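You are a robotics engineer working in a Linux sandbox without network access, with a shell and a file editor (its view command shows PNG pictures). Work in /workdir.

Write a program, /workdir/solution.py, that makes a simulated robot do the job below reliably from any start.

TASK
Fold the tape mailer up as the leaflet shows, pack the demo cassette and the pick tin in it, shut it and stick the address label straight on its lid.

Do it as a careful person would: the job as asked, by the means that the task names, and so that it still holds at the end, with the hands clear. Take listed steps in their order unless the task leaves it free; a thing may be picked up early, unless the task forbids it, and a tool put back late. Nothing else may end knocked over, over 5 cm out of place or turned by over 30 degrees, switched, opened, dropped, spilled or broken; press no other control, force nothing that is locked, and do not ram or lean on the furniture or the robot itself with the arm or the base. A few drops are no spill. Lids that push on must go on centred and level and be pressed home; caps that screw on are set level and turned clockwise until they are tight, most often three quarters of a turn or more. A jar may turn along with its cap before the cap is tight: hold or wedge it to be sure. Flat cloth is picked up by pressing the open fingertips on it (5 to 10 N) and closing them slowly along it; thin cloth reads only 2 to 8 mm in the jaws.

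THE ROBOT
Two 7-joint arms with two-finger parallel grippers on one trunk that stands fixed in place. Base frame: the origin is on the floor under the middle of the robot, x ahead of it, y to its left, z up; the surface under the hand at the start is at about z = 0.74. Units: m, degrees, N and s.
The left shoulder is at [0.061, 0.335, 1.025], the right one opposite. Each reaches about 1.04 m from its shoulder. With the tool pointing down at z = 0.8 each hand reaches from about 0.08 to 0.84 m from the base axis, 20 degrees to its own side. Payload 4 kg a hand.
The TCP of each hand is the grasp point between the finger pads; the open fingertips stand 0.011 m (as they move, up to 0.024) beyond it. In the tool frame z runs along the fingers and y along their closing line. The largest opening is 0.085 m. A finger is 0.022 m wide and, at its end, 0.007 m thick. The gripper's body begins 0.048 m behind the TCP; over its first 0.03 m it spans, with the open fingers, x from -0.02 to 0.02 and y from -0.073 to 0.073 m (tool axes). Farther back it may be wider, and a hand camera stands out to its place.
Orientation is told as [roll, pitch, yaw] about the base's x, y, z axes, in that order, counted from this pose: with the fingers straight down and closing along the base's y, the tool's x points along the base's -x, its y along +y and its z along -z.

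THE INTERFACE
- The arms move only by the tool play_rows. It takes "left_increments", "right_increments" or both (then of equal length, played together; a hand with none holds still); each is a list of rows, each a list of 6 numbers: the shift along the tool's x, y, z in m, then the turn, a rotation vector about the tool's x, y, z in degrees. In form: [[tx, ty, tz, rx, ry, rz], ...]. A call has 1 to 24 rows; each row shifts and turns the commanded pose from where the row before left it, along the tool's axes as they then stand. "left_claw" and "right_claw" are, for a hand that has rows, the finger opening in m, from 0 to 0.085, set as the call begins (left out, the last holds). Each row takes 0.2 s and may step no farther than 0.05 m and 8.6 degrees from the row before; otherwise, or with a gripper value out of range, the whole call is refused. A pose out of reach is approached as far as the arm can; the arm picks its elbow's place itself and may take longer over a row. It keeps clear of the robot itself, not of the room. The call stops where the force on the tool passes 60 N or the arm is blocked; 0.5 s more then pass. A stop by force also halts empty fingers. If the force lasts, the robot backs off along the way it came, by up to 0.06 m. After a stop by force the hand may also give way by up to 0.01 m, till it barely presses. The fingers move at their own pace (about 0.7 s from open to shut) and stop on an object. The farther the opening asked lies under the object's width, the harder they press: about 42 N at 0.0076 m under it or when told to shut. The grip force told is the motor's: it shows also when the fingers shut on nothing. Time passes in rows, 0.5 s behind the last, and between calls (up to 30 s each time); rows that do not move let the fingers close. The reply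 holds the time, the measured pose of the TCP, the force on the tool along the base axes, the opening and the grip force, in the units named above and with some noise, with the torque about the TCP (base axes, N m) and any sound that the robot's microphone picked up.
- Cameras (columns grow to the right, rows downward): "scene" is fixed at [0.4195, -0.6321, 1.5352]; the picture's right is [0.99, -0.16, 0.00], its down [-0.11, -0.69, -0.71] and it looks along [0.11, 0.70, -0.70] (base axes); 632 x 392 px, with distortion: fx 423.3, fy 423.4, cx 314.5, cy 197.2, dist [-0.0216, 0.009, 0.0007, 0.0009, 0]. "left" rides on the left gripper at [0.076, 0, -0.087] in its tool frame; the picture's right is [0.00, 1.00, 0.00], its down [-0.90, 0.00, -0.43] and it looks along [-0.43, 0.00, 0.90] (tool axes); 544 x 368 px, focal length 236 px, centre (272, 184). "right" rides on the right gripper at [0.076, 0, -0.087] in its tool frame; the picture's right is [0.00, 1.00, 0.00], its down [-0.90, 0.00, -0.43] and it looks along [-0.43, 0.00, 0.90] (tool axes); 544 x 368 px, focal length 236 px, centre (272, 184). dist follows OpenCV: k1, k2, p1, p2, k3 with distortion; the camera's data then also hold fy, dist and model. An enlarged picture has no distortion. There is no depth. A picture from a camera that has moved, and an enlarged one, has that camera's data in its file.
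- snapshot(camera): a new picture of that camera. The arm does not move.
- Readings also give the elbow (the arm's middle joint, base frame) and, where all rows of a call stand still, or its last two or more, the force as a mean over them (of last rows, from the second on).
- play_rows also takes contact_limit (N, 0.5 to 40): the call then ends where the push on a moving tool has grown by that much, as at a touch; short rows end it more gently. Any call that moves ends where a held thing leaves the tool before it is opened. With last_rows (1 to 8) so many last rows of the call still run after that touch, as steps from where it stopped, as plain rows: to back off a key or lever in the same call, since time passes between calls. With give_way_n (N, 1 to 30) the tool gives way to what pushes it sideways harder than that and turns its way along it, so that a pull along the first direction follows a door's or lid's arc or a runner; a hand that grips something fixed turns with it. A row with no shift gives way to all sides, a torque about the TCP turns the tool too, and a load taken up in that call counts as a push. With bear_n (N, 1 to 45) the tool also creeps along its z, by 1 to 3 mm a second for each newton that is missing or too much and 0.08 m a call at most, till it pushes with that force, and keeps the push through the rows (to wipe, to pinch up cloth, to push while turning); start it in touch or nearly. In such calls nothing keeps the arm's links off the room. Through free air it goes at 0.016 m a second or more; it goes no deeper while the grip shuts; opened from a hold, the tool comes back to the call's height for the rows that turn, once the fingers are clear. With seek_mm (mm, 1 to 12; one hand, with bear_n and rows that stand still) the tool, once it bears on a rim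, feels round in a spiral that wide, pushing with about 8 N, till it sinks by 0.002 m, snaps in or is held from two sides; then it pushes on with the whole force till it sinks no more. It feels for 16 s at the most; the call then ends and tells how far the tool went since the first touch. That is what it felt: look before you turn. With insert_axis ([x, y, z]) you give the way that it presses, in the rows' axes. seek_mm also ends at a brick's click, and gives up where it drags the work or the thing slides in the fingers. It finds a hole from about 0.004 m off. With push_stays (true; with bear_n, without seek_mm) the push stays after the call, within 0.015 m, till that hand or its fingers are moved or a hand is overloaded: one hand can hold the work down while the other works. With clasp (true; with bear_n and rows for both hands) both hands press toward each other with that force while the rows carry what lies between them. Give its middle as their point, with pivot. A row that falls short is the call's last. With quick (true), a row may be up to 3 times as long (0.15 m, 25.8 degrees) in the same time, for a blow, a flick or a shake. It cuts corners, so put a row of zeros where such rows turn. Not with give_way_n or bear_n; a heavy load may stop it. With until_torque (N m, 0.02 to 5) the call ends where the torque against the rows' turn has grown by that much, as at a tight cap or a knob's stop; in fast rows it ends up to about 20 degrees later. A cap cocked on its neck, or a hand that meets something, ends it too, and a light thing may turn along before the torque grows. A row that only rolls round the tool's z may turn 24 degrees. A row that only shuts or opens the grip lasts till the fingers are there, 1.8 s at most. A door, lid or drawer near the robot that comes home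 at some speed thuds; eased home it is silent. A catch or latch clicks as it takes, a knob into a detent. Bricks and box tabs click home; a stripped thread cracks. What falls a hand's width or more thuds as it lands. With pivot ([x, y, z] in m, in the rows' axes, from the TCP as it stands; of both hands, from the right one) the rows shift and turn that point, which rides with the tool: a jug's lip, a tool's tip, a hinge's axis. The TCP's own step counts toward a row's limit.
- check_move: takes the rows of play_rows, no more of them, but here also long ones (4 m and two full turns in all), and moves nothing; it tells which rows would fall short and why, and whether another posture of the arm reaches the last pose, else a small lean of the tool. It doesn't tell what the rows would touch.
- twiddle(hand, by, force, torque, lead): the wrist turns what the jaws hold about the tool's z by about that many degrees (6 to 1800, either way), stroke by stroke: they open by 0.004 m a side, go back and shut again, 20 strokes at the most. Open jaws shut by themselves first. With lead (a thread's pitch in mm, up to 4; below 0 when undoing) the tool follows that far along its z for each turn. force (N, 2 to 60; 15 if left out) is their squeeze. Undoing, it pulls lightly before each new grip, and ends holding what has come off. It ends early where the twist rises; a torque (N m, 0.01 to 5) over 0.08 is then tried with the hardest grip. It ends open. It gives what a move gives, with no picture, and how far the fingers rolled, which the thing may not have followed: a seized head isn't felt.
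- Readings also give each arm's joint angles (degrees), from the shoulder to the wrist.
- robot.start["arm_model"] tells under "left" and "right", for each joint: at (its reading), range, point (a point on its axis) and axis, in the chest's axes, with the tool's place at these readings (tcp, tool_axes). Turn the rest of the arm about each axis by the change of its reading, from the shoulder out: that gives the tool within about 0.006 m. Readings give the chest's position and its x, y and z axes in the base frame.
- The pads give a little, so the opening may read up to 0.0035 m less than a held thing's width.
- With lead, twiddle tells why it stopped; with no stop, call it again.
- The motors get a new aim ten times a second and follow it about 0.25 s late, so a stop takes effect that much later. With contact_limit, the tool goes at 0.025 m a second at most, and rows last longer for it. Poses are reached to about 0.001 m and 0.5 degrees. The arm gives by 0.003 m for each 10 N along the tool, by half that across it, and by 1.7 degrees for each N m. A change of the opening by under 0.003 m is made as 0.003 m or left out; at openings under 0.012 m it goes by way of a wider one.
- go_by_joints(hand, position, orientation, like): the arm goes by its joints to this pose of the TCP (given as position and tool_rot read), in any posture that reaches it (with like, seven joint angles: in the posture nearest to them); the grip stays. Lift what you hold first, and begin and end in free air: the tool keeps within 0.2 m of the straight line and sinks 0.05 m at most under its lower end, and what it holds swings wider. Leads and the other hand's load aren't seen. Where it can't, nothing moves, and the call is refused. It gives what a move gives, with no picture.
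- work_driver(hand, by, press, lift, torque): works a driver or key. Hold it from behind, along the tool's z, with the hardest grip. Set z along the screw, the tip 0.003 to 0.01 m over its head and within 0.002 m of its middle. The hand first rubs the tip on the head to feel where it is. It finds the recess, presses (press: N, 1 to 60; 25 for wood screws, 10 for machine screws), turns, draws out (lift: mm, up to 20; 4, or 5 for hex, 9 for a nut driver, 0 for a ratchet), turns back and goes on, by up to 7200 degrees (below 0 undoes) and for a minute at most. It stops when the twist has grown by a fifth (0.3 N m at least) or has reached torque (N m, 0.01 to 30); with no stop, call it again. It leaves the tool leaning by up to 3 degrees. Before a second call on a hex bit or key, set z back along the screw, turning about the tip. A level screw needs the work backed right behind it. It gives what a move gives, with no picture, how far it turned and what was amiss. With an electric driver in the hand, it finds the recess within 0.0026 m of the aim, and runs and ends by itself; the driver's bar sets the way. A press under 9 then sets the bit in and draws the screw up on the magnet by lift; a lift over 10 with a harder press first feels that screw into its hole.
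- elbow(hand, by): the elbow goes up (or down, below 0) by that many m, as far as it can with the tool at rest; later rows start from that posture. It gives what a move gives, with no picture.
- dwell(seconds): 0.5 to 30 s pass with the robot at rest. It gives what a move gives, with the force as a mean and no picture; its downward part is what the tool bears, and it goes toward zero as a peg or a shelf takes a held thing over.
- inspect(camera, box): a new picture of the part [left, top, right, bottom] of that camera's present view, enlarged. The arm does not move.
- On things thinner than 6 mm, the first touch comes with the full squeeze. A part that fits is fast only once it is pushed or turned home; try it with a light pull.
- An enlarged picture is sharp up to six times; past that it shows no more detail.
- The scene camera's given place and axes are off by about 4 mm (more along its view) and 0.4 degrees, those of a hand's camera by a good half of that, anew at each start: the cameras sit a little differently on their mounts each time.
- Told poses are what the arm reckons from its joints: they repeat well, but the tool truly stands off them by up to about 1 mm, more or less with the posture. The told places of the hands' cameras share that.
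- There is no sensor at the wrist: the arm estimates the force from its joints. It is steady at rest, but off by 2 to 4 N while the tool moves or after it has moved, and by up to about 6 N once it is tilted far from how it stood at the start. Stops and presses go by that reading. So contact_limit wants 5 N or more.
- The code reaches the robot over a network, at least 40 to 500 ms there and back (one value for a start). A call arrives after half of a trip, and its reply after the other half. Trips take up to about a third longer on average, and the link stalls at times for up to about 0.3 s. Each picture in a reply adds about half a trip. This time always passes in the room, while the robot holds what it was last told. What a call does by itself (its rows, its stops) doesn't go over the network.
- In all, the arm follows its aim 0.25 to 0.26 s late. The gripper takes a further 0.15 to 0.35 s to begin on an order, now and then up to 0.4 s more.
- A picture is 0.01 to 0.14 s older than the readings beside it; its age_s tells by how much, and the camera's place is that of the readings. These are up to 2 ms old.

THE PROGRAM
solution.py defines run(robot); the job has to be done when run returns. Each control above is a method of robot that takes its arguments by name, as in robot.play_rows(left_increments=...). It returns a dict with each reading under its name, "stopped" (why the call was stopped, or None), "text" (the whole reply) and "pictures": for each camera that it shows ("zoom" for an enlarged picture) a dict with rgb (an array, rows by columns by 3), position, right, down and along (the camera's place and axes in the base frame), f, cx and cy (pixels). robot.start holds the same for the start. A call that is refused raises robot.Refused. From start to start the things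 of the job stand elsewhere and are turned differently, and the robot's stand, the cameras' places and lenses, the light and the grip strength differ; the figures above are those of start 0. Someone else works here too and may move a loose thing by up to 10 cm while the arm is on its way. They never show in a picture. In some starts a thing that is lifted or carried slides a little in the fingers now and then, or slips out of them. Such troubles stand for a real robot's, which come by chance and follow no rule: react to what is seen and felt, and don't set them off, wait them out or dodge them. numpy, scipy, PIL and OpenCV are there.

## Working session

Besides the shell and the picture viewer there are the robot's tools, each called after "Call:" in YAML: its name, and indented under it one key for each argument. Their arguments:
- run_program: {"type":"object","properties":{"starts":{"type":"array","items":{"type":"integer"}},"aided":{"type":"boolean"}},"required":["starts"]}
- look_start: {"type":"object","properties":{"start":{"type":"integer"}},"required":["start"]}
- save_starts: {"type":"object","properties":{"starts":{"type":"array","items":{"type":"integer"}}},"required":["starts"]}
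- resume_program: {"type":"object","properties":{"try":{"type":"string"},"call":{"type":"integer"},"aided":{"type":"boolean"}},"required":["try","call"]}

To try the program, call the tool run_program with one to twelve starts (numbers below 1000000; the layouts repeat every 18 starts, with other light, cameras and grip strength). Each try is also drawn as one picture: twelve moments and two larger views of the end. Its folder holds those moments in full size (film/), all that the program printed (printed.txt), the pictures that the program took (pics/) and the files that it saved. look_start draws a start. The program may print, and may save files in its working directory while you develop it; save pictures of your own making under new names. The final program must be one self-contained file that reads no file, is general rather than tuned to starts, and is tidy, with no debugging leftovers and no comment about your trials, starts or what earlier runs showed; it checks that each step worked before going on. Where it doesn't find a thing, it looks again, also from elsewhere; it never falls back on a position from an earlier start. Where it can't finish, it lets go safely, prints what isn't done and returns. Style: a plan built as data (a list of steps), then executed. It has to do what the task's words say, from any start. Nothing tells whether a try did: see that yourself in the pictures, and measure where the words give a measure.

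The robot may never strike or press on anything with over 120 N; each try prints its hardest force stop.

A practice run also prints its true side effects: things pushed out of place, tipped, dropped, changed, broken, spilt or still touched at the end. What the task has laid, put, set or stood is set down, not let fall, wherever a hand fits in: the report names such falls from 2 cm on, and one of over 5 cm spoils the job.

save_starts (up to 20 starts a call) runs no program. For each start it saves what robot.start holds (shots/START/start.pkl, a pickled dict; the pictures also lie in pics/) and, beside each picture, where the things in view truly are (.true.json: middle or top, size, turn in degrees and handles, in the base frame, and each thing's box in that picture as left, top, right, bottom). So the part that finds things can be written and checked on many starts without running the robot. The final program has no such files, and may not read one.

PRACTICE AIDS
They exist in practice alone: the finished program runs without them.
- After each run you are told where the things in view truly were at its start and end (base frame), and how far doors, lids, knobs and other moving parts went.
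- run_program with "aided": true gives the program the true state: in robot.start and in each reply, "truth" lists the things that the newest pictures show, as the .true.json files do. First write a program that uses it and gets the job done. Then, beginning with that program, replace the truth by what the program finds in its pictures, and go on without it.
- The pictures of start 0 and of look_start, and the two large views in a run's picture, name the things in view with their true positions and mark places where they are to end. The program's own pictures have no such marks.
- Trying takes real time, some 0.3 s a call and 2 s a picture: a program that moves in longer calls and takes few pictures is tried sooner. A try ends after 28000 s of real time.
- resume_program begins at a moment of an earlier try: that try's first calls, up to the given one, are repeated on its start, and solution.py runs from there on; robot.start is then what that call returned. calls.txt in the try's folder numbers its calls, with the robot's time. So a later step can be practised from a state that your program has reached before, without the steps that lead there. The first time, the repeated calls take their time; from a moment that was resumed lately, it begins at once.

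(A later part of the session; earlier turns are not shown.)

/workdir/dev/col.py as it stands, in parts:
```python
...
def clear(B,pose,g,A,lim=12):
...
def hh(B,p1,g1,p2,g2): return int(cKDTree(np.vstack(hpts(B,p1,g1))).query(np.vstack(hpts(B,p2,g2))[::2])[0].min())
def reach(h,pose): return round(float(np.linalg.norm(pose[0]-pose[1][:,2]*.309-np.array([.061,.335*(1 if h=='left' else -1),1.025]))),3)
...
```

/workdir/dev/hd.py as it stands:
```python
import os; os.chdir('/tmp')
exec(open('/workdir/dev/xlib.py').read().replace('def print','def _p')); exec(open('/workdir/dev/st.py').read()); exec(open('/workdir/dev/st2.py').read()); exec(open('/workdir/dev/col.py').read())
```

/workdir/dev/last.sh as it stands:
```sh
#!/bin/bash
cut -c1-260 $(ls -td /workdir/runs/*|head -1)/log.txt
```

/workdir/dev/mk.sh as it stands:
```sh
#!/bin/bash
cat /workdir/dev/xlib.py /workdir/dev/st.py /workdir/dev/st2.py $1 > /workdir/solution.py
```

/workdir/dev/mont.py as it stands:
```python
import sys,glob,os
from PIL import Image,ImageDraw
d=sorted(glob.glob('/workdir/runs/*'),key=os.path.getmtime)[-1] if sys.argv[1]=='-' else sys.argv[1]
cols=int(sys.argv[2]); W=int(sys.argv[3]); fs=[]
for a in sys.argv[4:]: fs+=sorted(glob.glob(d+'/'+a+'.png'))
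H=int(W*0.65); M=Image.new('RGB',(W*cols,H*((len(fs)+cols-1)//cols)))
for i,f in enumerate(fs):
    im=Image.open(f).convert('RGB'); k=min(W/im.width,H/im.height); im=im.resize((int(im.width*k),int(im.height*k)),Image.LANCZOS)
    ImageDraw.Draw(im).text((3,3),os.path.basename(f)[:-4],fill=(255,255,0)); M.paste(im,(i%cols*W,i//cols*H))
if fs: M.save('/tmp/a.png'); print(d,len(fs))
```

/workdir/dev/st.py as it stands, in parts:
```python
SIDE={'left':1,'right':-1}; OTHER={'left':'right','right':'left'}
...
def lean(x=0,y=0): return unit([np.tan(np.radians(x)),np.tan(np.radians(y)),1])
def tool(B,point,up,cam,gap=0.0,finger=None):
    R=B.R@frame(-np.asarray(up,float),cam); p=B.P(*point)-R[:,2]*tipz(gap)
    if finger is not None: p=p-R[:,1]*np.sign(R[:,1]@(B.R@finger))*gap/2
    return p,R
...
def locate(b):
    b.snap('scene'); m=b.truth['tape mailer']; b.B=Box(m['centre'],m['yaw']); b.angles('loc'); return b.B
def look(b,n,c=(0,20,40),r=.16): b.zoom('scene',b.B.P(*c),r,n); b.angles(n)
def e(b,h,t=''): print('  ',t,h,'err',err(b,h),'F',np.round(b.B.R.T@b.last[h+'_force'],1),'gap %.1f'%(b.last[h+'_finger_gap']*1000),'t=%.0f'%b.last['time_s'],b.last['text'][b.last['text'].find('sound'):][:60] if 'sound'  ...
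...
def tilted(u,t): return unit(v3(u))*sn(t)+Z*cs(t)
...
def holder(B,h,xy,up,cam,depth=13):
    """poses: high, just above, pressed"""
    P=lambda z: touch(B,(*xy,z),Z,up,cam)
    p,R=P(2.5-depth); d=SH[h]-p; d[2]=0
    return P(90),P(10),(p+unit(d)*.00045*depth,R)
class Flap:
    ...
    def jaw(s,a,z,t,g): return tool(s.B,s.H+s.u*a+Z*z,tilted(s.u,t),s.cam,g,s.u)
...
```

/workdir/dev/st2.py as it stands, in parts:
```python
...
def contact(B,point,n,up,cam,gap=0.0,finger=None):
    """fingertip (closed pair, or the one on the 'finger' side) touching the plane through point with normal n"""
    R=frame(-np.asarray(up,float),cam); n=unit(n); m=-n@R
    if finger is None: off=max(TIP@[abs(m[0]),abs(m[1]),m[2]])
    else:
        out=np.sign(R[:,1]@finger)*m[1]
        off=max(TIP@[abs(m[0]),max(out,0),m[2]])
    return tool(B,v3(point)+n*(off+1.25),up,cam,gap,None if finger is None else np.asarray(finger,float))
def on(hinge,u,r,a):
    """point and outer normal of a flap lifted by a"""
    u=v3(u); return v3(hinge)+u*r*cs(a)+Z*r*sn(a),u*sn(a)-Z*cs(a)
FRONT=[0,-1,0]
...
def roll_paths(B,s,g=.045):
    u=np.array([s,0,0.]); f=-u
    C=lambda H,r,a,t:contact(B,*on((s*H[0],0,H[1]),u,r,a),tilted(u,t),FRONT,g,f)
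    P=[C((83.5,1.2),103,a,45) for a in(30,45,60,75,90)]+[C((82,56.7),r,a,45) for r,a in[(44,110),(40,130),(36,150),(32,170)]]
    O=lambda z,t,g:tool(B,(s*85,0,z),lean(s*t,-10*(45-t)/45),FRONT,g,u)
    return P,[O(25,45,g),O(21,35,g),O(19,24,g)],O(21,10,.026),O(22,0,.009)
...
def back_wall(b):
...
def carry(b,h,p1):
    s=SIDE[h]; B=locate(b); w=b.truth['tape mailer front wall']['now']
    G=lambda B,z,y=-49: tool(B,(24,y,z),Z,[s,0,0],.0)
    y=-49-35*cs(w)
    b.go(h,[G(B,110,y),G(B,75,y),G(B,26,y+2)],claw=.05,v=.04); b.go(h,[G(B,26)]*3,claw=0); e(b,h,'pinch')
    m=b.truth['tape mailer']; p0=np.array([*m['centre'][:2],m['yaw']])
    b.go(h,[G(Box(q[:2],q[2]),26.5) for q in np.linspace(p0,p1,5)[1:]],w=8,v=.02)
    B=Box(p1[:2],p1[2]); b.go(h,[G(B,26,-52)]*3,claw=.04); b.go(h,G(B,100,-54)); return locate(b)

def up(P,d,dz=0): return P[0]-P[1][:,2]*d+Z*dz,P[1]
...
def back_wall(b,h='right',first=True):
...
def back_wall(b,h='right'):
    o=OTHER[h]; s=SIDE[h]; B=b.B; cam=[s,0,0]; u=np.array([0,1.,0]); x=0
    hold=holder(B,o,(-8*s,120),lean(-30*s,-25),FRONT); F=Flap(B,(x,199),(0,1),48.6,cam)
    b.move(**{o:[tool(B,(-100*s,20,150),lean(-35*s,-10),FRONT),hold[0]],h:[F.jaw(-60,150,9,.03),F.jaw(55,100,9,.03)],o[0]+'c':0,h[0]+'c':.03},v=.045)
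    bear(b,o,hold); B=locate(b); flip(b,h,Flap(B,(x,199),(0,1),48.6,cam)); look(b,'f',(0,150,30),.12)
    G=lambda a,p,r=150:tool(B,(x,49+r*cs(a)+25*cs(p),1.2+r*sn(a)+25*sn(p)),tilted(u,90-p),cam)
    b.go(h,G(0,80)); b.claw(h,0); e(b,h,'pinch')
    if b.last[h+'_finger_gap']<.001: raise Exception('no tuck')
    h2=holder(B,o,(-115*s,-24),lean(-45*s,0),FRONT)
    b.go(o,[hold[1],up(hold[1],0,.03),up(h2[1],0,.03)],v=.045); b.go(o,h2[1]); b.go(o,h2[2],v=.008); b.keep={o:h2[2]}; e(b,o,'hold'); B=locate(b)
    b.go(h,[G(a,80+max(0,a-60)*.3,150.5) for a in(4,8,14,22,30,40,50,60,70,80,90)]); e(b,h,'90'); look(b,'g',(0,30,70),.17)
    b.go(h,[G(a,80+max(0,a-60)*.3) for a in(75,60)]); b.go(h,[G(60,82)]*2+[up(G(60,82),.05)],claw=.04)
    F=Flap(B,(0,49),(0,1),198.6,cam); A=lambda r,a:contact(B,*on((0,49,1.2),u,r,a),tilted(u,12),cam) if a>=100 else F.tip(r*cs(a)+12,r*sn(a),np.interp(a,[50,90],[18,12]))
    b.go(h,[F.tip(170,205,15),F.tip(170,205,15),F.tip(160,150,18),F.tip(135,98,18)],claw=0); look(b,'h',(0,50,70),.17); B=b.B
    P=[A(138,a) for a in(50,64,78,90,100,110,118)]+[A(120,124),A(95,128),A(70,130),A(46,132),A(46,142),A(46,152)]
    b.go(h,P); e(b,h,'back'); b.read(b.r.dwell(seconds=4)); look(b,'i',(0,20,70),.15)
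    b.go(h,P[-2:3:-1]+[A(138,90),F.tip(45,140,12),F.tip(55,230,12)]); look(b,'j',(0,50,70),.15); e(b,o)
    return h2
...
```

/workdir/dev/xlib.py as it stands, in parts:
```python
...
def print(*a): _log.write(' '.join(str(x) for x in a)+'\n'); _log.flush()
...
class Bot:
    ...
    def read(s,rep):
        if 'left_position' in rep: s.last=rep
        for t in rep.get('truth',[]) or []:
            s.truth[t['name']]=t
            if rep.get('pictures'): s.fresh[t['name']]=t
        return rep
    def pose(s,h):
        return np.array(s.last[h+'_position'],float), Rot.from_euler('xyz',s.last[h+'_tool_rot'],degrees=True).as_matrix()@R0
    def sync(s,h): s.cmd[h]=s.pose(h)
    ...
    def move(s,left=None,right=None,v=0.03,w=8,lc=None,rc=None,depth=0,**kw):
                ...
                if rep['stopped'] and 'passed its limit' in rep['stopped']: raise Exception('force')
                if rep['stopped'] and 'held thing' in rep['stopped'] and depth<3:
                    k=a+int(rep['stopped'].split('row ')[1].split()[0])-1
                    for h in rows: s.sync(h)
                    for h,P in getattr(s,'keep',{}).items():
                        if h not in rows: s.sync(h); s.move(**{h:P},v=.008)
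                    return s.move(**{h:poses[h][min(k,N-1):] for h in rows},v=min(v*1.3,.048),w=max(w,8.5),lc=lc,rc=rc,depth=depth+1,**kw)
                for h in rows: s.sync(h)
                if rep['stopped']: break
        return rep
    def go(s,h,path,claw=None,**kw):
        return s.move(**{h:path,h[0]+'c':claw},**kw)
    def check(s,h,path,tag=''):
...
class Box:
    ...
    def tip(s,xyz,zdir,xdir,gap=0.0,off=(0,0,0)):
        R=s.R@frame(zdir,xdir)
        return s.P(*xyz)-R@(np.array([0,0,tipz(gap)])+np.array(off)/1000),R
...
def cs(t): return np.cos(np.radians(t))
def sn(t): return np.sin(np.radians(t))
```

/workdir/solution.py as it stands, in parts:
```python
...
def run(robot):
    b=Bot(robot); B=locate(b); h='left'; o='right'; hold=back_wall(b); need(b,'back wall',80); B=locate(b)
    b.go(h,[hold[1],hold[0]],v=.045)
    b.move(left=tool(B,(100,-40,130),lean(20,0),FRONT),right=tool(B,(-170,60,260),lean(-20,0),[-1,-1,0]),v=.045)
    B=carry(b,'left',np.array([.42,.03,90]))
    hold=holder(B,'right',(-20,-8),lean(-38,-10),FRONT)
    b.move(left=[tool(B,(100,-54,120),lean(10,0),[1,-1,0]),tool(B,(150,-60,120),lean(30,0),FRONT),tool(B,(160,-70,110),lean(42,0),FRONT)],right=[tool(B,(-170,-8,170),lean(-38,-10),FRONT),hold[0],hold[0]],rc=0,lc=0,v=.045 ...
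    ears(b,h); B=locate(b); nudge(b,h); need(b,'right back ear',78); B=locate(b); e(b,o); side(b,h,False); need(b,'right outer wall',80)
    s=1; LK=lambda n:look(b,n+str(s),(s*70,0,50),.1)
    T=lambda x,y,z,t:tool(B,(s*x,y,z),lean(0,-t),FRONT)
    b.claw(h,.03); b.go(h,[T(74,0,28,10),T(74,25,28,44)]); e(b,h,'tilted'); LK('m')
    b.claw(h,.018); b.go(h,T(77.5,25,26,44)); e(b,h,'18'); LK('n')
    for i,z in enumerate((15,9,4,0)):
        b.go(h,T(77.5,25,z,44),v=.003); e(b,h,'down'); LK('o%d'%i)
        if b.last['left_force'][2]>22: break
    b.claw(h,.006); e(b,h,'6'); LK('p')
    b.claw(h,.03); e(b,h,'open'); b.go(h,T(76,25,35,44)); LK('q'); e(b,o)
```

```bash
cd /workdir/dev; ./last.sh
```

```text
loc front=86 -frontear=-7 +frontear=-7 [0.564, 0.038, 0.742] 90.0
   bear left err [-2.2 -3.3 10. ] F [ 2.2 -0.1 20.4] gap 0.0 t=87 
loc front=86 [0.564, 0.038, 0.742] 90.0
   in right err [1.  3.3 2.3] F [-1.2  6.6  6. ] gap 31.2 t=91 
   43 right err [ 0.1  7.7 -1.5] F [-1.  10.9 -1.4] gap 32.1 t=93 
43 front=86 lid=7 +frontear=-7 tuckflap=14 [0.565, 0.039, 0.742] 90.0
rest front=86 +frontear=-7 [0.565, 0.039, 0.742] 90.0
   82 right err [ 0.6 -0.9  0.6] F [-0.2 -0.  -0.8] gap 30.0 t=98 
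f front=86 [0.565, 0.039, 0.742] 90.0
   pinch right err [0.4 0.1 0.2] F [-1.3 -1.3 -0.2] gap 0.0 t=101 
```

```bash
cd /workdir/dev
sed -i 's/hold=holder(B,o,(-8\*s,120),lean(-30\*s,-25),FRONT); F=Flap(B,(x,199)/x=12*s; hold=holder(B,o,(-24*s,168),lean(-40*s,-12),FRONT); F=Flap(B,(x,199)/' st2.py; ./mk.sh e34.py; cat > c3.py <<'E'
exec(open('/workdir/dev/hd.py').read())
B=Box((.564,.038),90); x=-12; F=Flap(B,(x,199),(0,1),48.6,[-1,0,0]); u=np.array([0,1.,0]); cam=[-1,0,0]
hold=holder(B,'left',(24,168),lean(40,-12),FRONT)
print([hh(B,F.jaw(48.6*cs(q)-5,48.6*sn(q)-d,10,.03),.03,hold[2],0) for q,d in((0,0),(45,1),(80,21))], clear(B,hold[1],0,dict(front=86,tuck=90),30), clear(B,hold[0],0,dict(front=86),30),reach('left',hold[0]),reach('left',hold[2]))
G=lambda a,p,r=150:tool(B,(x,49+r*cs(a)+25*cs(p),1.2+r*sn(a)+25*sn(p)),tilted(u,90-p),cam)
print([hh(B,G(0,80),0,q,0) for q in (hold[2],hold[1],up(hold[1],0,.03))])
E
python3 c3.py
```

```text
[30, 32, 29] {'f:lid': 8, 'f:tuck': 19, 'H:tuck': 22, 'f:table': 10} {} 0.398 0.39
[31, 24, 26]
```

Call:
resume_program:
  try: "045_start9"
  call: 48
  aided: true

```text
start 9: the program crashed; ended at 129 s after 35 calls; force stops 0; side effects: post box right side is still touched; picture: runs/050_start9/film.png
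truly, at the start (base frame, m): tape mailer middle [0.494, 0.085, 0.741], turned 153.0 degrees; demo cassette middle [0.575, 0.369, 0.786], turned 9.0 degrees; tape mailer inside top [0.492, 0.082, 0.743], turned 153.0 degrees; pick tin middle [0.587, 0.3, 0.76], turned 9.0 degrees; address label middle [0.46, -0.27, 0.816], turned -75.0 degrees; order board middle [0.58, 0.339, 0.751], turned 9.0 degrees; tape mailer right front ear middle [0.438, 0.198, 0.741], turned to -0.0 degrees (shut 90.0, open 0.0); tape mailer front wall middle [0.529, 0.153, 0.741], turned to 0.0 degrees (shut 90.0, open 0.0); tape mailer lid middle [0.426, -0.05, 0.741], turned to -0.0 degrees (shut 90.0, open 0.0); tape mailer left lid wing middle [0.507, -0.091, 0.741], turned to 0.0 degrees (shut 90.0, open 0.0); tape mailer tuck flap middle [0.393, -0.113, 0.741], turned to -0.0 degrees (shut 90.0, open 0.0); tape mailer left front ear middle [0.618, 0.107, 0.741], turned to -0.0 degrees (shut 90.0, open 0.0); label feeder middle [0.513, -0.256, 0.777], turned -75.0 degrees; tape mailer back wall middle [0.46, 0.017, 0.741], turned to -0.0 degrees (shut 90.0, open 0.0); tape mailer right outer wall middle [0.395, 0.136, 0.741], turned to -0.0 degrees (shut 90.0, open 0.0); tape mailer left back ear middle [0.55, -0.027, 0.741], turned to 0.0 degrees (shut 90.0, open 0.0)
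truly, at the end (base frame, m): tape mailer middle [0.565, 0.038, 0.742], turned 91.0 degrees; demo cassette middle [0.575, 0.369, 0.786], turned 9.0 degrees; tape mailer inside top [0.561, 0.038, 0.743], turned 91.0 degrees; pick tin middle [0.587, 0.3, 0.76], turned 9.0 degrees; address label middle [0.46, -0.27, 0.816], turned -75.0 degrees; tape mailer right wall top middle [0.564, 0.18, 0.741], turned to 1.4 degrees (shut 90.0, open 0.0); tape mailer right outer wall middle [0.564, 0.149, 0.741], turned to -0.1 degrees (shut 90.0, open 0.0); tape mailer right front ear middle [0.618, 0.14, 0.767], turned to -7.1 degrees (shut 90.0, open 0.0); tape mailer right inner wall middle [0.564, 0.21, 0.742], turned to 0.0 degrees (shut 90.0, open 0.0); tape mailer right back ear middle [0.495, 0.139, 0.757], turned to 0.2 degrees (shut 90.0, open 0.0); tape mailer front wall middle [0.616, 0.039, 0.769], turned to 86.1 degrees (shut 90.0, open 0.0); tape mailer tuck flap middle [0.397, 0.037, 0.853], turned to 57.0 degrees (shut 90.0, open 0.0); tape mailer back wall middle [0.494, 0.038, 0.758], turned to 36.0 degrees (shut 90.0, open 0.0); tape mailer right lid wing middle [0.433, 0.129, 0.802], turned to 0.3 degrees (shut 90.0, open 0.0); order board middle [0.58, 0.339, 0.751], turned 9.0 degrees; tape mailer lid middle [0.434, 0.037, 0.802], turned to -0.1 degrees (shut 90.0, open 0.0)
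truly, parts that move: tape mailer right front ear turns from 90 (shut) to 0 (open) degrees: -0 at the start, -7.2 to -0 on the way, -7.1 at the end; tape mailer front wall turns from 90 (shut) to 0 (open) degrees: 0 at the start, 0 to 86.2 on the way, 86.1 at the end; tape mailer lid turns from 90 (shut) to 0 (open) degrees: -0 at the start, -0.1 to 7 on the way, -0.1 at the end; tape mailer left lid wing turns from 90 (shut) to 0 (open) degrees: 0 at the start, 0 to 0.2 on the way, 0.2 at the end; tape mailer tuck flap turns from 90 (shut) to 0 (open) degrees: -0 at the start, -1.9 to 79.6 on the way, 57 at the end; tape mailer left front ear turns from 90 (shut) to 0 (open) degrees: -0 at the start, -7.2 to -0 on the way, -7.2 at the end; tape mailer back wall turns from 90 (shut) to 0 (open) degrees: -0 at the start, -0 to 84.5 on the way, 36 at the end; tape mailer right outer wall turns from 90 (shut) to 0 (open) degrees: -0 at the start, -0.1 to 0.4 on the way, -0.1 at the end
Traceback (most recent call last):
  File "solution.py", line 393, in run
    b=Bot(robot); B=locate(b); h='left'; o='right'; hold=back_wall(b); need(b,'back wall',80); B=locate(b)
                                                                       ~~~~^^^^^^^^^^^^^^^^^^
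  File "solution.py", line 292, in need
    if t and not lo<=t['now']<=hi: raise Exception(part)
                                   ^^^^^^^^^^^^^^^^^^^^^
Exception: back wall
```

```bash
cd /workdir/dev; ./last.sh
```

```text
loc front=86 -frontear=-7 +frontear=-7 [0.564, 0.038, 0.742] 90.0
   bear left err [-3.4 -2.3 10.3] F [-1.3 -1.  26.1] gap 0.0 t=86 
loc front=86 [0.564, 0.038, 0.742] 90.0
   in right err [1.5 3.4 2.3] F [-0.   4.7  5.7] gap 30.8 t=90 
   43 right err [ 0.7 -0.4 -0. ] F [-2.   0.7 -0.6] gap 30.0 t=92 
43 front=86 tuckflap=7 [0.564, 0.039, 0.742] 90.0
rest front=86 tuckflap=7 [0.564, 0.039, 0.742] 90.0
   82 right err [1.  2.  1.2] F [-0.9  3.3  1.3] gap 30.8 t=97 
f front=86 tuckflap=80 [0.564, 0.039, 0.742] 90.0
   pinch right err [ 1.  -0.3  1. ] F [-1.5 -0.3  1.6] gap 2.8 t=100 
   hold left err [-1.1 -2.2 11.7] F [ 1.3  0.6 20.2] gap 0.0 t=105 
loc front=86 +frontear=-7 tuckflap=79 [0.564, 0.039, 0.742] 90.0
   90 right err [-0.4  0.9  1. ] F [-0.4  2.  -1.4] gap 3.2 t=108 
g back=84 front=86 lid=7 +frontear=-7 tuckflap=-2 [0.566, 0.038, 0.742] 91.0
h back=22 front=86 +frontear=-7 tuckflap=78 [0.565, 0.038, 0.741] 90.0
   back right err [-0.1 -0.8 -0.3] F [-1.5 -0.  -0.1] gap 0.0 t=119 
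i back=36 front=86 -frontear=-7 +frontear=-7 [0.565, 0.038, 0.742] 91.0
j back=36 front=86 +frontear=-7 tuckflap=57 [0.565, 0.038, 0.742] 91.0
    left err [-1.4 -2.4 11.6] F [ 1.2  0.5 20.5] gap 0.0 t=128 
need back=36 front=86 +frontear=-7 tuckflap=57 [0.565, 0.038, 0.742] 91.0
```

```bash
cd /workdir/dev; python3 mont.py - 3 520 g h i j 'film/0[67]*'; tail -22 ../runs/050_start9/calls.txt | tr '\n' ';'
```

```text
/workdir/runs/050_start9 6
62 94.6 s snapshot;63 95.0 s snapshot;64 97.4 s play_rows;65 97.6 s inspect;66 98.7 s play_rows;67 100.3 s play_rows;68 102.5 s play_rows;69 103.5 s play_rows;70 104.8 s play_rows;71 105.1 s snapshot;72 108.1 s play_rows;73 108.3 s inspect;74 110.8 s play_rows;75 112.4 s play_rows;76 114.7 s play_rows;77 114.9 s inspect;78 119.2 s play_rows;79 123.9 s dwell;80 124.1 s inspect;81 128.1 s play_rows;82 128.4 s inspect;83 128.9 s snapshot;
```

View /tmp/a.png

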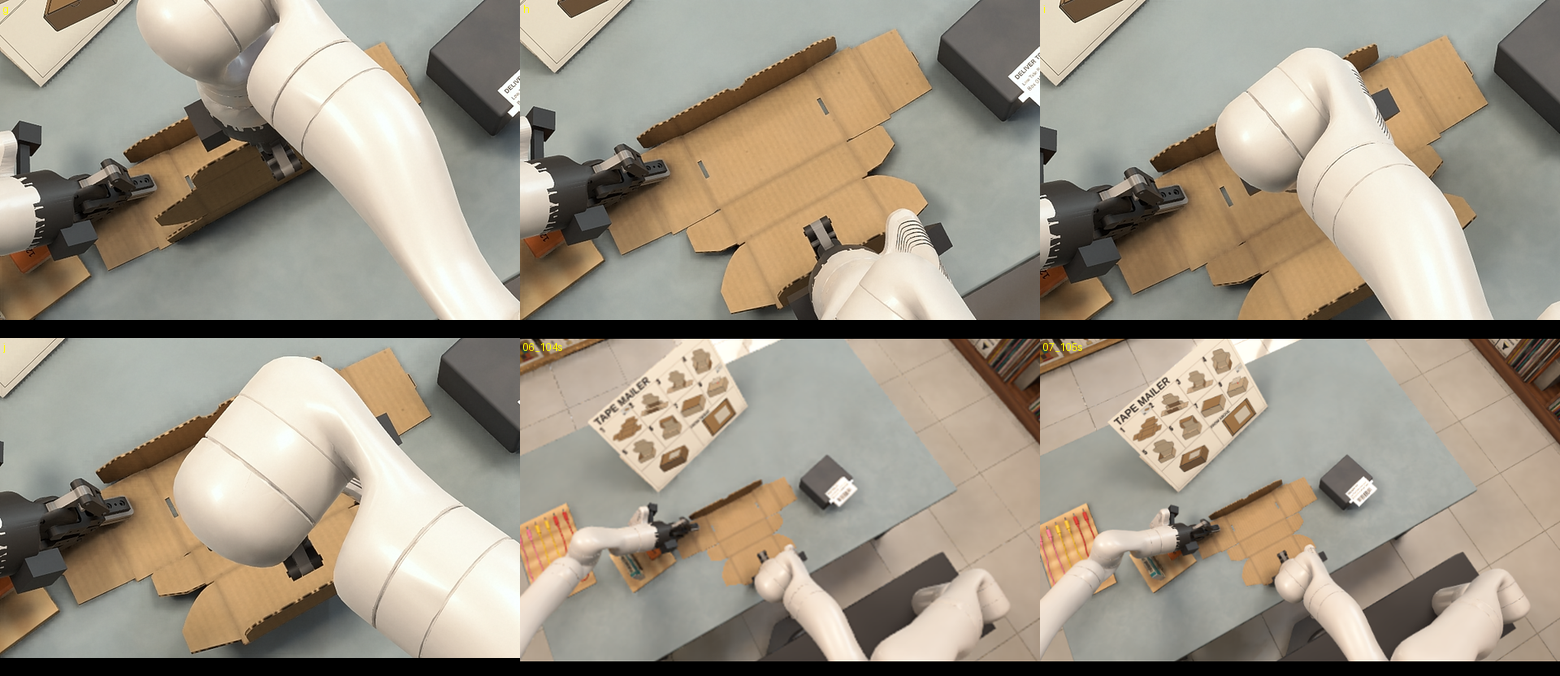

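```bash
cd /workdir/dev
cat >> st2.py <<'E'
def back_over(b,h='right'):
    o=OTHER[h]; s=SIDE[h]; B=locate(b); cam=[s,0,0]; u=np.array([0,1.,0])
    F=Flap(B,(0,49),(0,1),198.6,cam); A=lambda r,a:contact(B,*on((0,49,1.2),u,r,a),tilted(u,12),cam) if a>=100 else F.tip(r*cs(a)+12,r*sn(a),np.interp(a,[50,90],[18,12]))
    b.go(h,[F.tip(150,205,12),F.tip(195,150,14),F.tip(185,70,18),F.tip(155,50,20)],claw=0,v=.04)
    P=[A(138,a) for a in(28,40,52,64,78,90,100,110,118)]+[A(120,124),A(95,128),A(70,130),A(46,132),A(46,142),A(46,152)]
    b.go(h,P); e(b,h,'back'); b.read(b.r.dwell(seconds=4)); look(b,'i',(0,20,70),.15)
    b.go(h,P[-2:5:-1]+[A(138,90),F.tip(45,140,12),F.tip(55,230,12)]); look(b,'j',(0,50,70),.15); e(b,o)
E
python3 - <<'E'
s=open('e34.py').read()
s=s.replace("hold=back_wall(b);","hold=holder(B,h,(115,-24),lean(45,0),FRONT); b.go(h,hold[2],v=.008); b.keep={h:hold[2]}; back_over(b);")
s=s.replace("B=locate(b); h='left'; o='right'; hold=holder","B=locate(b); h='left'; o='right'; hold=holder")
open('e35.py','w').write(s)
E
./mk.sh e35.py; cat > c3.py <<'E'
exec(open('/workdir/dev/hd.py').read())
B=Box((.42,.03),90)
hold=holder(B,'right',(-20,-8),lean(-38,-10),FRONT)
A=dict(front=86,back=86,lid=5,tuck=57)
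print([clear(B,p,0,A,25) for p in (tool(B,(-170,-8,170),lean(-38,-10),FRONT),hold[0],hold[1])])
G=lambda z,y=-49: tool(B,(24,y,z),Z,[1,0,0],.0)
print(clear(B,G(110),.05,A,25),clear(B,G(26),.05,A,25))
T=lambda x,y,z,t:tool(B,(x,y,z),lean(0,-t),FRONT)
P,Q,c,d=roll_paths(B,1)
print([clear(B,p,g,{k:v for k,v in A.items()}|{'fear+':90,'bear+':90},10) for p,g in zip(P[4:]+Q+[c,T(74,0,28,10),T(77.5,25,15,44)],[.045]*8+[.026,.03,.018])])
E
python3 c3.py
```

```text
[{}, {'H:tuck': 7}, {'f:base': 8, 'H:front': 14, 'H:lid': 22, 'H:fear-': 11, 'H:wing-': 22, 'f:table': 9}]
{'H:tuck': 1} {'f:front': 20, 'H:front': 16, 'H:tuck': 12}
[{}, {}, {}, {'H:tuck': 10, 'f:fear+': 2, 'f:bear+': 2}, {'f:fear+': 1, 'f:bear+': 1}, {'f:fear+': 4, 'f:bear+': 4}, {'f:fear+': 4, 'f:bear+': 4, 'H:wing+': 2}, {'f:fear+': 4, 'f:bear+': 4, 'H:wing+': 6}, {'H:tuck': 7, 'f:fear+': 4, 'H:fear+': 9, 'f:bear+': 4}, {'H:tuck': 0, 'f:fear+': 8, 'f:bear+': 8}, {'f:base': 5, 'H:front': 6, 'f:fear+': 5, 'H:fear+': 0, 'f:bear+': 5, 'H:bear+': 7, 'f:out+': 5, 'f:table': 7}]
```

```bash
cd /workdir/dev; sed -i 's/b.go(h,\[G(B,110,y),G(B,75,y),G(B,26,y+2)\],claw=.05,v=.04)/b.go(h,[G(B,110,y-25),G(B,70,y-25),G(B,66,y-3),G(B,26,y+2)],claw=.035,v=.04)/; s/b.go(h,\[G(B,26,-52)\]\*3,claw=.04); b.go(h,G(B,100,-54))/b.go(h,[G(B,26,-52)]*3,claw=.03); b.go(h,[G(B,66,-54),G(B,70,-75),G(B,100,-75)])/' st2.py; sed -i "s/b.move(left=\[tool(B,(100,-54,120)/b.move(left=[tool(B,(100,-74,120)/; s/tool(B,(100,-40,130),lean(20,0),FRONT)/tool(B,(100,-70,130),lean(20,0),FRONT)/; s/need(b,'back wall',80); B=locate(b)/need(b,'back wall',80); need(b,'tuck flap',-50,45); B=locate(b)/" e35.py; ./mk.sh e35.py; grep -c "y-25" solution.py
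```

```text
grep: solution.py: No such file or directory
```

Call:
resume_program:
  try: "050_start9"
  call: 75
  aided: true

```text
start 9: the program crashed; ended at 188 s after 42 calls; force stops 0; side effects: post box is still touched; picture: runs/051_start9/film.png
truly, at the start (base frame, m): tape mailer middle [0.494, 0.085, 0.741], turned 153.0 degrees; demo cassette middle [0.575, 0.369, 0.786], turned 9.0 degrees; tape mailer inside top [0.492, 0.082, 0.743], turned 153.0 degrees; pick tin middle [0.587, 0.3, 0.76], turned 9.0 degrees; address label middle [0.46, -0.27, 0.816], turned -75.0 degrees; order board middle [0.58, 0.339, 0.751], turned 9.0 degrees; tape mailer right front ear middle [0.438, 0.198, 0.741], turned to -0.0 degrees (shut 90.0, open 0.0); tape mailer front wall middle [0.529, 0.153, 0.741], turned to 0.0 degrees (shut 90.0, open 0.0); tape mailer lid middle [0.426, -0.05, 0.741], turned to -0.0 degrees (shut 90.0, open 0.0); tape mailer left lid wing middle [0.507, -0.091, 0.741], turned to 0.0 degrees (shut 90.0, open 0.0); tape mailer tuck flap middle [0.393, -0.113, 0.741], turned to -0.0 degrees (shut 90.0, open 0.0); tape mailer left front ear middle [0.618, 0.107, 0.741], turned to -0.0 degrees (shut 90.0, open 0.0); label feeder middle [0.513, -0.256, 0.777], turned -75.0 degrees; tape mailer back wall middle [0.46, 0.017, 0.741], turned to -0.0 degrees (shut 90.0, open 0.0); tape mailer right outer wall middle [0.395, 0.136, 0.741], turned to -0.0 degrees (shut 90.0, open 0.0); tape mailer left back ear middle [0.55, -0.027, 0.741], turned to 0.0 degrees (shut 90.0, open 0.0)
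truly, at the end (base frame, m): tape mailer middle [0.434, -0.002, 0.741], turned 94.0 degrees; demo cassette middle [0.575, 0.369, 0.786], turned 9.0 degrees; tape mailer inside top [0.43, -0.002, 0.743], turned 94.0 degrees; pick tin middle [0.587, 0.3, 0.76], turned 9.0 degrees; address label middle [0.46, -0.27, 0.816], turned -75.0 degrees; tape mailer back wall middle [0.382, -0.006, 0.769], turned to 83.3 degrees (shut 90.0, open 0.0); tape mailer front wall middle [0.485, 0.002, 0.769], turned to 86.3 degrees (shut 90.0, open 0.0); tape mailer right front ear middle [0.458, 0.077, 0.769], turned to 97.3 degrees (shut 90.0, open 0.0); tape mailer lid middle [0.374, -0.006, 0.843], turned to 1.2 degrees (shut 90.0, open 0.0); tape mailer left back ear middle [0.387, -0.107, 0.767], turned to -7.3 degrees (shut 90.0, open 0.0); tape mailer left outer wall middle [0.442, -0.113, 0.742], turned to 0.7 degrees (shut 90.0, open 0.0); tape mailer right inner wall middle [0.421, 0.169, 0.742], turned to 0.1 degrees (shut 90.0, open 0.0); tape mailer right lid wing middle [0.368, 0.085, 0.844], turned to 3.1 degrees (shut 90.0, open 0.0); tape mailer left front ear middle [0.495, -0.099, 0.767], turned to -7.1 degrees (shut 90.0, open 0.0); tape mailer right wall top middle [0.424, 0.139, 0.742], turned to -0.2 degrees (shut 90.0, open 0.0); tape mailer right back ear middle [0.376, 0.095, 0.768], turned to 4.0 degrees (shut 90.0, open 0.0)
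truly, parts that move: tape mailer right front ear turns from 90 (shut) to 0 (open) degrees: -0 at the start, -7.2 to 167.7 on the way, 97.3 at the end; tape mailer front wall turns from 90 (shut) to 0 (open) degrees: 0 at the start, 0 to 89.5 on the way, 86.3 at the end; tape mailer lid turns from 90 (shut) to 0 (open) degrees: -0 at the start, -0 to 7 on the way, 1.2 at the end; tape mailer left lid wing turns from 90 (shut) to 0 (open) degrees: 0 at the start, 0 to 0.2 on the way, 0.2 at the end; tape mailer tuck flap turns from 90 (shut) to 0 (open) degrees: -0 at the start, -1.9 to 79.6 on the way, 22.7 at the end; tape mailer left front ear turns from 90 (shut) to 0 (open) degrees: -0 at the start, -7.2 to -0 on the way, -7.1 at the end; tape mailer back wall turns from 90 (shut) to 0 (open) degrees: -0 at the start, -0 to 146 on the way, 83.3 at the end; tape mailer right outer wall turns from 90 (shut) to 0 (open) degrees: -0 at the start, -0.2 to 0.4 on the way, 0.1 at the end
Traceback (most recent call last):
  File "solution.py", line 406, in run
    ears(b,h); B=locate(b); nudge(b,h); need(b,'right back ear',78); B=locate(b); e(b,o); side(b,h,False); need(b,'right outer wall',80)
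                                        ~~~~^^^^^^^^^^^^^^^^^^^^^^^
  File "solution.py", line 292, in need
    if t and not lo<=t['now']<=hi: raise Exception(part)
                                   ^^^^^^^^^^^^^^^^^^^^^
Exception: right back ear
```

```bash
cd /workdir/dev; ./last.sh
```

```text
loc back=37 front=86 +frontear=-7 tuckflap=20 [0.565, 0.038, 0.742] 90.0
loc back=37 front=86 +frontear=-7 +walltop=2 tuckflap=20 [0.565, 0.038, 0.742] 90.0
   back right err [-0.2  5.8  5.3] F [-6.1 11.2 13.5] gap 0.0 t=121 
i back=146 front=86 -backear=-22 +backear=-22 +frontear=-7 +walltop=2 [0.566, 0.038, 0.741] 91.0
j back=83 front=86 lid=2 +backear=-7 +frontear=-7 +walltop=2 tuckflap=23 [0.566, 0.038, 0.742] 91.0
    left err [-1.1 -1.9 11.4] F [ 1.1  0.2 41. ] gap 0.0 t=130 
need back=83 front=86 lid=2 +backear=-7 +frontear=-7 +walltop=2 tuckflap=23 [0.566, 0.038, 0.742] 91.0
need back=83 front=86 lid=2 +backear=-7 +frontear=-7 +walltop=2 tuckflap=23 [0.566, 0.038, 0.742] 91.0
loc back=83 front=86 lid=2 +backear=-7 +frontear=-7 +walltop=2 tuckflap=23 [0.566, 0.038, 0.742] 91.0
loc back=83 front=86 +backear=-7 +frontear=-7 tuckflap=23 [0.566, 0.039, 0.742] 91.0
   pinch left err [  0.6   3.3 -13.6] F [-1.4  0.3 -0.8] gap 2.8 t=141 
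loc back=81 front=86 -frontear=-7 +backear=-7 +frontear=-7 tuckflap=23 [0.419, 0.029, 0.741] 90.0
   bear right err [ 1.1 -0.8 10.3] F [ 0.3 -1.6 18.7] gap 0.0 t=154 
loc back=81 front=86 -backear=-7 -frontear=-7 +frontear=-7 [0.419, 0.029, 0.741] 90.0
   ear left err [  1.6   2.5 -11.3] F [-0.   3.1 -0.8] gap 0.0 t=163 
e1-1 back=80 front=79 -backear=-7 -frontear=-7 +backear=-7 +frontear=168 [0.413, 0.026, 0.741] 96.0
   ear left err [  1.1   3.3 -10.5] F [2.1 1.4 3.7] gap 0.0 t=174 
e11 back=77 front=79 -backear=-7 +backear=4 +frontear=97 [0.434, -0.003, 0.741] 94.0
loc back=77 front=79 -backear=-7 -frontear=-7 +backear=4 +frontear=97 [0.434, -0.003, 0.741] 94.0
nf back=77 front=86 -backear=-7 -frontear=-7 +backear=4 +frontear=97 [0.434, -0.002, 0.741] 94.0
nb back=83 front=86 -backear=-7 -frontear=-7 +backear=4 +frontear=97 +lidwing=3 [0.434, -0.002, 0.741] 94.0
need back=83 front=86 -backear=-7 -frontear=-7 +backear=4 +frontear=97 +lidwing=3 [0.434, -0.002, 0.741] 94.0
```

```bash
cd /workdir/dev
python3 - <<'E'
s=open('xlib.py').read()
s=s.replace("""                if rep['stopped']: break
        return rep""","""                if rep['stopped']: break
        for h in rows:
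            if np.linalg.norm(s.last[h+'_force'])<4 and np.linalg.norm(s.pose(h)[0]-s.cmd[h][0])>.005: print('RESYNC',h,s.pose(h)[0]-s.cmd[h][0]); s.sync(h)
        return rep""")
open('xlib.py','w').write(s)
s=open('e35.py').read().split('\n')
s=[s[0],"    b=Bot(robot); B=locate(b); h='left'; o='right'"]+s[5:]
open('e36.py','w').write('\n'.join(s))
E
cat e36.py | head -5; ./mk.sh e36.py; awk '$2>138 && $2<156' ../runs/051_start9/calls.txt | tr '\n' ';'
```

```text
def run(robot):
    b=Bot(robot); B=locate(b); h='left'; o='right'
    hold=holder(B,'right',(-20,-8),lean(-38,-10),FRONT)
    b.move(left=[tool(B,(100,-74,120),lean(10,0),[1,-1,0]),tool(B,(150,-60,120),lean(30,0),FRONT),tool(B,(160,-70,110),lean(42,0),FRONT)],right=[tool(B,(-170,-8,170),lean(-38,-10),FRONT),hold[0],hold[0]],rc=0,lc=0,v=.045); bear(b,o,hold); B=locate(b)
    ears(b,h); B=locate(b); nudge(b,h); need(b,'right back ear',78); B=locate(b); e(b,o); side(b,h,False); need(b,'right outer wall',80)
92 139.3 s play_rows;93 141.4 s play_rows;94 143.9 s play_rows;95 145.2 s play_rows;96 146.8 s play_rows;97 147.0 s snapshot;98 151.6 s play_rows;99 152.9 s play_rows;100 154.2 s play_rows;101 154.4 s snapshot;
```

Call:
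resume_program:
  try: "051_start9"
  call: 97
  aided: true

```text
start 9: the program ran to its end; ended at 230 s after 55 calls; force stops 0; side effects: post box is still touched; post box right inner is still touched; picture: runs/052_start9/film.png
truly, at the start (base frame, m): tape mailer middle [0.494, 0.085, 0.741], turned 153.0 degrees; demo cassette middle [0.575, 0.369, 0.786], turned 9.0 degrees; tape mailer inside top [0.492, 0.082, 0.743], turned 153.0 degrees; pick tin middle [0.587, 0.3, 0.76], turned 9.0 degrees; address label middle [0.46, -0.27, 0.816], turned -75.0 degrees; order board middle [0.58, 0.339, 0.751], turned 9.0 degrees; tape mailer right front ear middle [0.438, 0.198, 0.741], turned to -0.0 degrees (shut 90.0, open 0.0); tape mailer front wall middle [0.529, 0.153, 0.741], turned to 0.0 degrees (shut 90.0, open 0.0); tape mailer lid middle [0.426, -0.05, 0.741], turned to -0.0 degrees (shut 90.0, open 0.0); tape mailer left lid wing middle [0.507, -0.091, 0.741], turned to 0.0 degrees (shut 90.0, open 0.0); tape mailer tuck flap middle [0.393, -0.113, 0.741], turned to -0.0 degrees (shut 90.0, open 0.0); tape mailer left front ear middle [0.618, 0.107, 0.741], turned to -0.0 degrees (shut 90.0, open 0.0); label feeder middle [0.513, -0.256, 0.777], turned -75.0 degrees; tape mailer back wall middle [0.46, 0.017, 0.741], turned to -0.0 degrees (shut 90.0, open 0.0); tape mailer right outer wall middle [0.395, 0.136, 0.741], turned to -0.0 degrees (shut 90.0, open 0.0); tape mailer left back ear middle [0.55, -0.027, 0.741], turned to 0.0 degrees (shut 90.0, open 0.0)
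truly, at the end (base frame, m): tape mailer middle [0.419, 0.03, 0.741], turned 90.0 degrees; demo cassette middle [0.575, 0.369, 0.786], turned 9.0 degrees; tape mailer inside top [0.415, 0.03, 0.743], turned 90.0 degrees; address label middle [0.46, -0.27, 0.816], turned -75.0 degrees; tape mailer right wall top middle [0.419, 0.113, 0.799], turned to 37.6 degrees (shut 90.0, open 0.0); tape mailer right inner wall middle [0.419, 0.097, 0.779], turned to 112.2 degrees (shut 90.0, open 0.0); tape mailer right outer wall middle [0.419, 0.114, 0.769], turned to 88.2 degrees (shut 90.0, open 0.0); tape mailer right back ear middle [0.387, 0.11, 0.77], turned to 89.0 degrees (shut 90.0, open 0.0); tape mailer right front ear middle [0.451, 0.11, 0.77], turned to 89.0 degrees (shut 90.0, open 0.0); tape mailer front wall middle [0.472, 0.03, 0.768], turned to 82.1 degrees (shut 90.0, open 0.0); tape mailer back wall middle [0.366, 0.03, 0.769], turned to 81.5 degrees (shut 90.0, open 0.0); tape mailer left outer wall middle [0.419, -0.081, 0.742], turned to 0.8 degrees (shut 90.0, open 0.0); tape mailer right lid wing middle [0.356, 0.122, 0.843], turned to 1.4 degrees (shut 90.0, open 0.0); tape mailer left front ear middle [0.474, -0.071, 0.767], turned to -7.1 degrees (shut 90.0, open 0.0); tape mailer left back ear middle [0.364, -0.071, 0.767], turned to -7.3 degrees (shut 90.0, open 0.0); tape mailer lid middle [0.356, 0.03, 0.843], turned to 1.0 degrees (shut 90.0, open 0.0)
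truly, parts that move: tape mailer right front ear turns from 90 (shut) to 0 (open) degrees: -0 at the start, -7.2 to 141.8 on the way, 89 at the end; tape mailer front wall turns from 90 (shut) to 0 (open) degrees: 0 at the start, 0 to 89.5 on the way, 82.1 at the end; tape mailer lid turns from 90 (shut) to 0 (open) degrees: -0 at the start, -0 to 1.5 on the way, 1 at the end; tape mailer left lid wing turns from 90 (shut) to 0 (open) degrees: 0 at the start, 0 to 0.2 on the way, 0.2 at the end; tape mailer tuck flap turns from 90 (shut) to 0 (open) degrees: -0 at the start, -0 to 47.9 on the way, 22.7 at the end; tape mailer left front ear turns from 90 (shut) to 0 (open) degrees: -0 at the start, -7.1 to -0 on the way, -7.1 at the end; tape mailer back wall turns from 90 (shut) to 0 (open) degrees: -0 at the start, -0 to 146 on the way, 81.5 at the end; tape mailer right outer wall turns from 90 (shut) to 0 (open) degrees: -0 at the start, -0.2 to 91.3 on the way, 88.2 at the end
```

```bash
cd /workdir/dev; ./last.sh
```

```text
loc back=81 front=86 -frontear=-7 +backear=-7 +frontear=-7 tuckflap=23 [0.419, 0.029, 0.741] 90.0
   bear right err [ 1.4 -2.1 10.3] F [ 0.2 -1.7 19.6] gap 0.0 t=155 
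loc back=81 front=86 -backear=-7 -frontear=-7 +frontear=-7 [0.419, 0.029, 0.741] 90.0
   ear left err [-0.4  0.9  0.8] F [ 0.9  1.9 -1.1] gap 0.0 t=163 
e1-1 back=81 front=81 -backear=-7 -frontear=-7 +backear=-7 +frontear=141 [0.419, 0.029, 0.741] 90.0
   ear left err [-0.2  0.9  0.6] F [ 0.8 -0.1 -0.3] gap 0.0 t=174 
e11 back=76 front=81 -backear=-7 -frontear=-7 +backear=144 +frontear=81 [0.419, 0.029, 0.741] 90.0
loc back=75 front=81 -backear=-7 -frontear=-7 +backear=82 +frontear=81 [0.419, 0.029, 0.741] 90.0
nf back=75 front=86 -backear=-7 -frontear=-7 +backear=82 +frontear=81 [0.419, 0.029, 0.741] 90.0
nb back=83 front=86 -backear=-7 -frontear=-7 +frontear=81 +lidwing=2 [0.419, 0.029, 0.741] 90.0
need back=83 front=86 -backear=-7 -frontear=-7 +frontear=81 +lidwing=2 [0.419, 0.029, 0.741] 90.0
loc back=83 front=86 -backear=-7 -frontear=-7 +frontear=81 +lidwing=2 [0.419, 0.029, 0.741] 90.0
    right err [ 1.3 -1.9 10.3] F [-0.2 -1.6 20. ] gap 0.0 t=186 
   in left err [4.7 0.8 1.8] F [8.9 0.1 4.1] gap 31.6 t=192 
   pinch left err [0.3 1.7 0.4] F [ 0.9  0.7 -0.7] gap 2.8 t=196 
   raised left err [0.4 1.3 0.3] F [ 0.8 -0.5 -6.5] gap 2.8 t=198 
   over left err [1.9 0.6 1.9] F [5.  0.5 5.6] gap 46.8 t=204 
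TEXT stopped in row 3 (left hand): the held thing left the tool; the commanded pose is now the measured one
   down left err [-0.1  0.7 -0.4] F [ 1.8 -0.1 -0.4] gap 45.2 t=208 
   26 left err [-0.7  1.  -0.1] F [-1.4  0.2  1.4] gap 26.7 t=210 
need back=81 front=82 -backear=-7 -frontear=-7 +backear=90 +frontear=90 +inner=134 +outer=90 +walltop=16 [0.419, 0.029, 0.741] 90.0
   tilted left err [-0.9 -0.9  0.7] F [-1.8 -2.1  1.5] gap 30.0 t=214 
m1 back=81 front=82 -backear=-7 -frontear=-7 +backear=90 +frontear=90 +inner=134 +outer=90 +walltop=17 [0.419, 0.029, 0.741] 90.0
   18 left err [-2.2 -1.   1.4] F [-3.3 -1.9  2.4] gap 19.2 t=217 
n1 back=81 front=82 -backear=-7 -frontear=-7 +backear=90 +frontear=90 +inner=128 +outer=90 +walltop=35 [0.419, 0.029, 0.741] 90.0
TEXT stopped in row 1 (left hand): the held thing left the tool; the commanded pose is now the measured one
   down left err [-0.7 -0.6  3. ] F [ 0.9 -0.4  8. ] gap 18.3 t=221 
o01 back=82 front=82 -backear=-7 -frontear=-7 +backear=90 +frontear=90 +inner=125 +outer=90 +walltop=43 [0.419, 0.03, 0.741] 90.0
   down left err [-0.9 -0.8  7.3] F [ 2.6  1.8 16.5] gap 18.1 t=223 
o11 back=82 front=82 -backear=-7 -frontear=-7 +backear=90 +frontear=90 +inner=120 +outer=90 +walltop=49 [0.419, 0.03, 0.741] 90.0
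   down left err [-1.2 -1.3 11.5] F [ 3.   4.2 25.3] gap 18.8 t=224 
o21 back=82 front=82 -backear=-7 -frontear=-7 +backear=90 +frontear=90 +inner=116 +outer=90 +walltop=52 [0.419, 0.03, 0.741] 90.0
   6 left err [ 0.2 -1.4 11.1] F [ 5.4  6.3 21.5] gap 15.3 t=226 
p1 back=82 front=82 -backear=-7 -frontear=-7 +backear=90 +frontear=90 +inner=124 +outer=90 +walltop=49 [0.419, 0.03, 0.741] 90.0
   open left err [ 2.1 -2.1 12. ] F [ 1.  -0.5  2.4] gap 30.0 t=229 
q1 back=82 front=82 -backear=-7 -frontear=-7 +backear=89 +frontear=89 +inner=112 +outer=88 +walltop=38 [0.419, 0.03, 0.741] 90.0
    right err [ 1.1 -1.7 10.4] F [-2.   0.1 23.3] gap 0.0 t=230 
```

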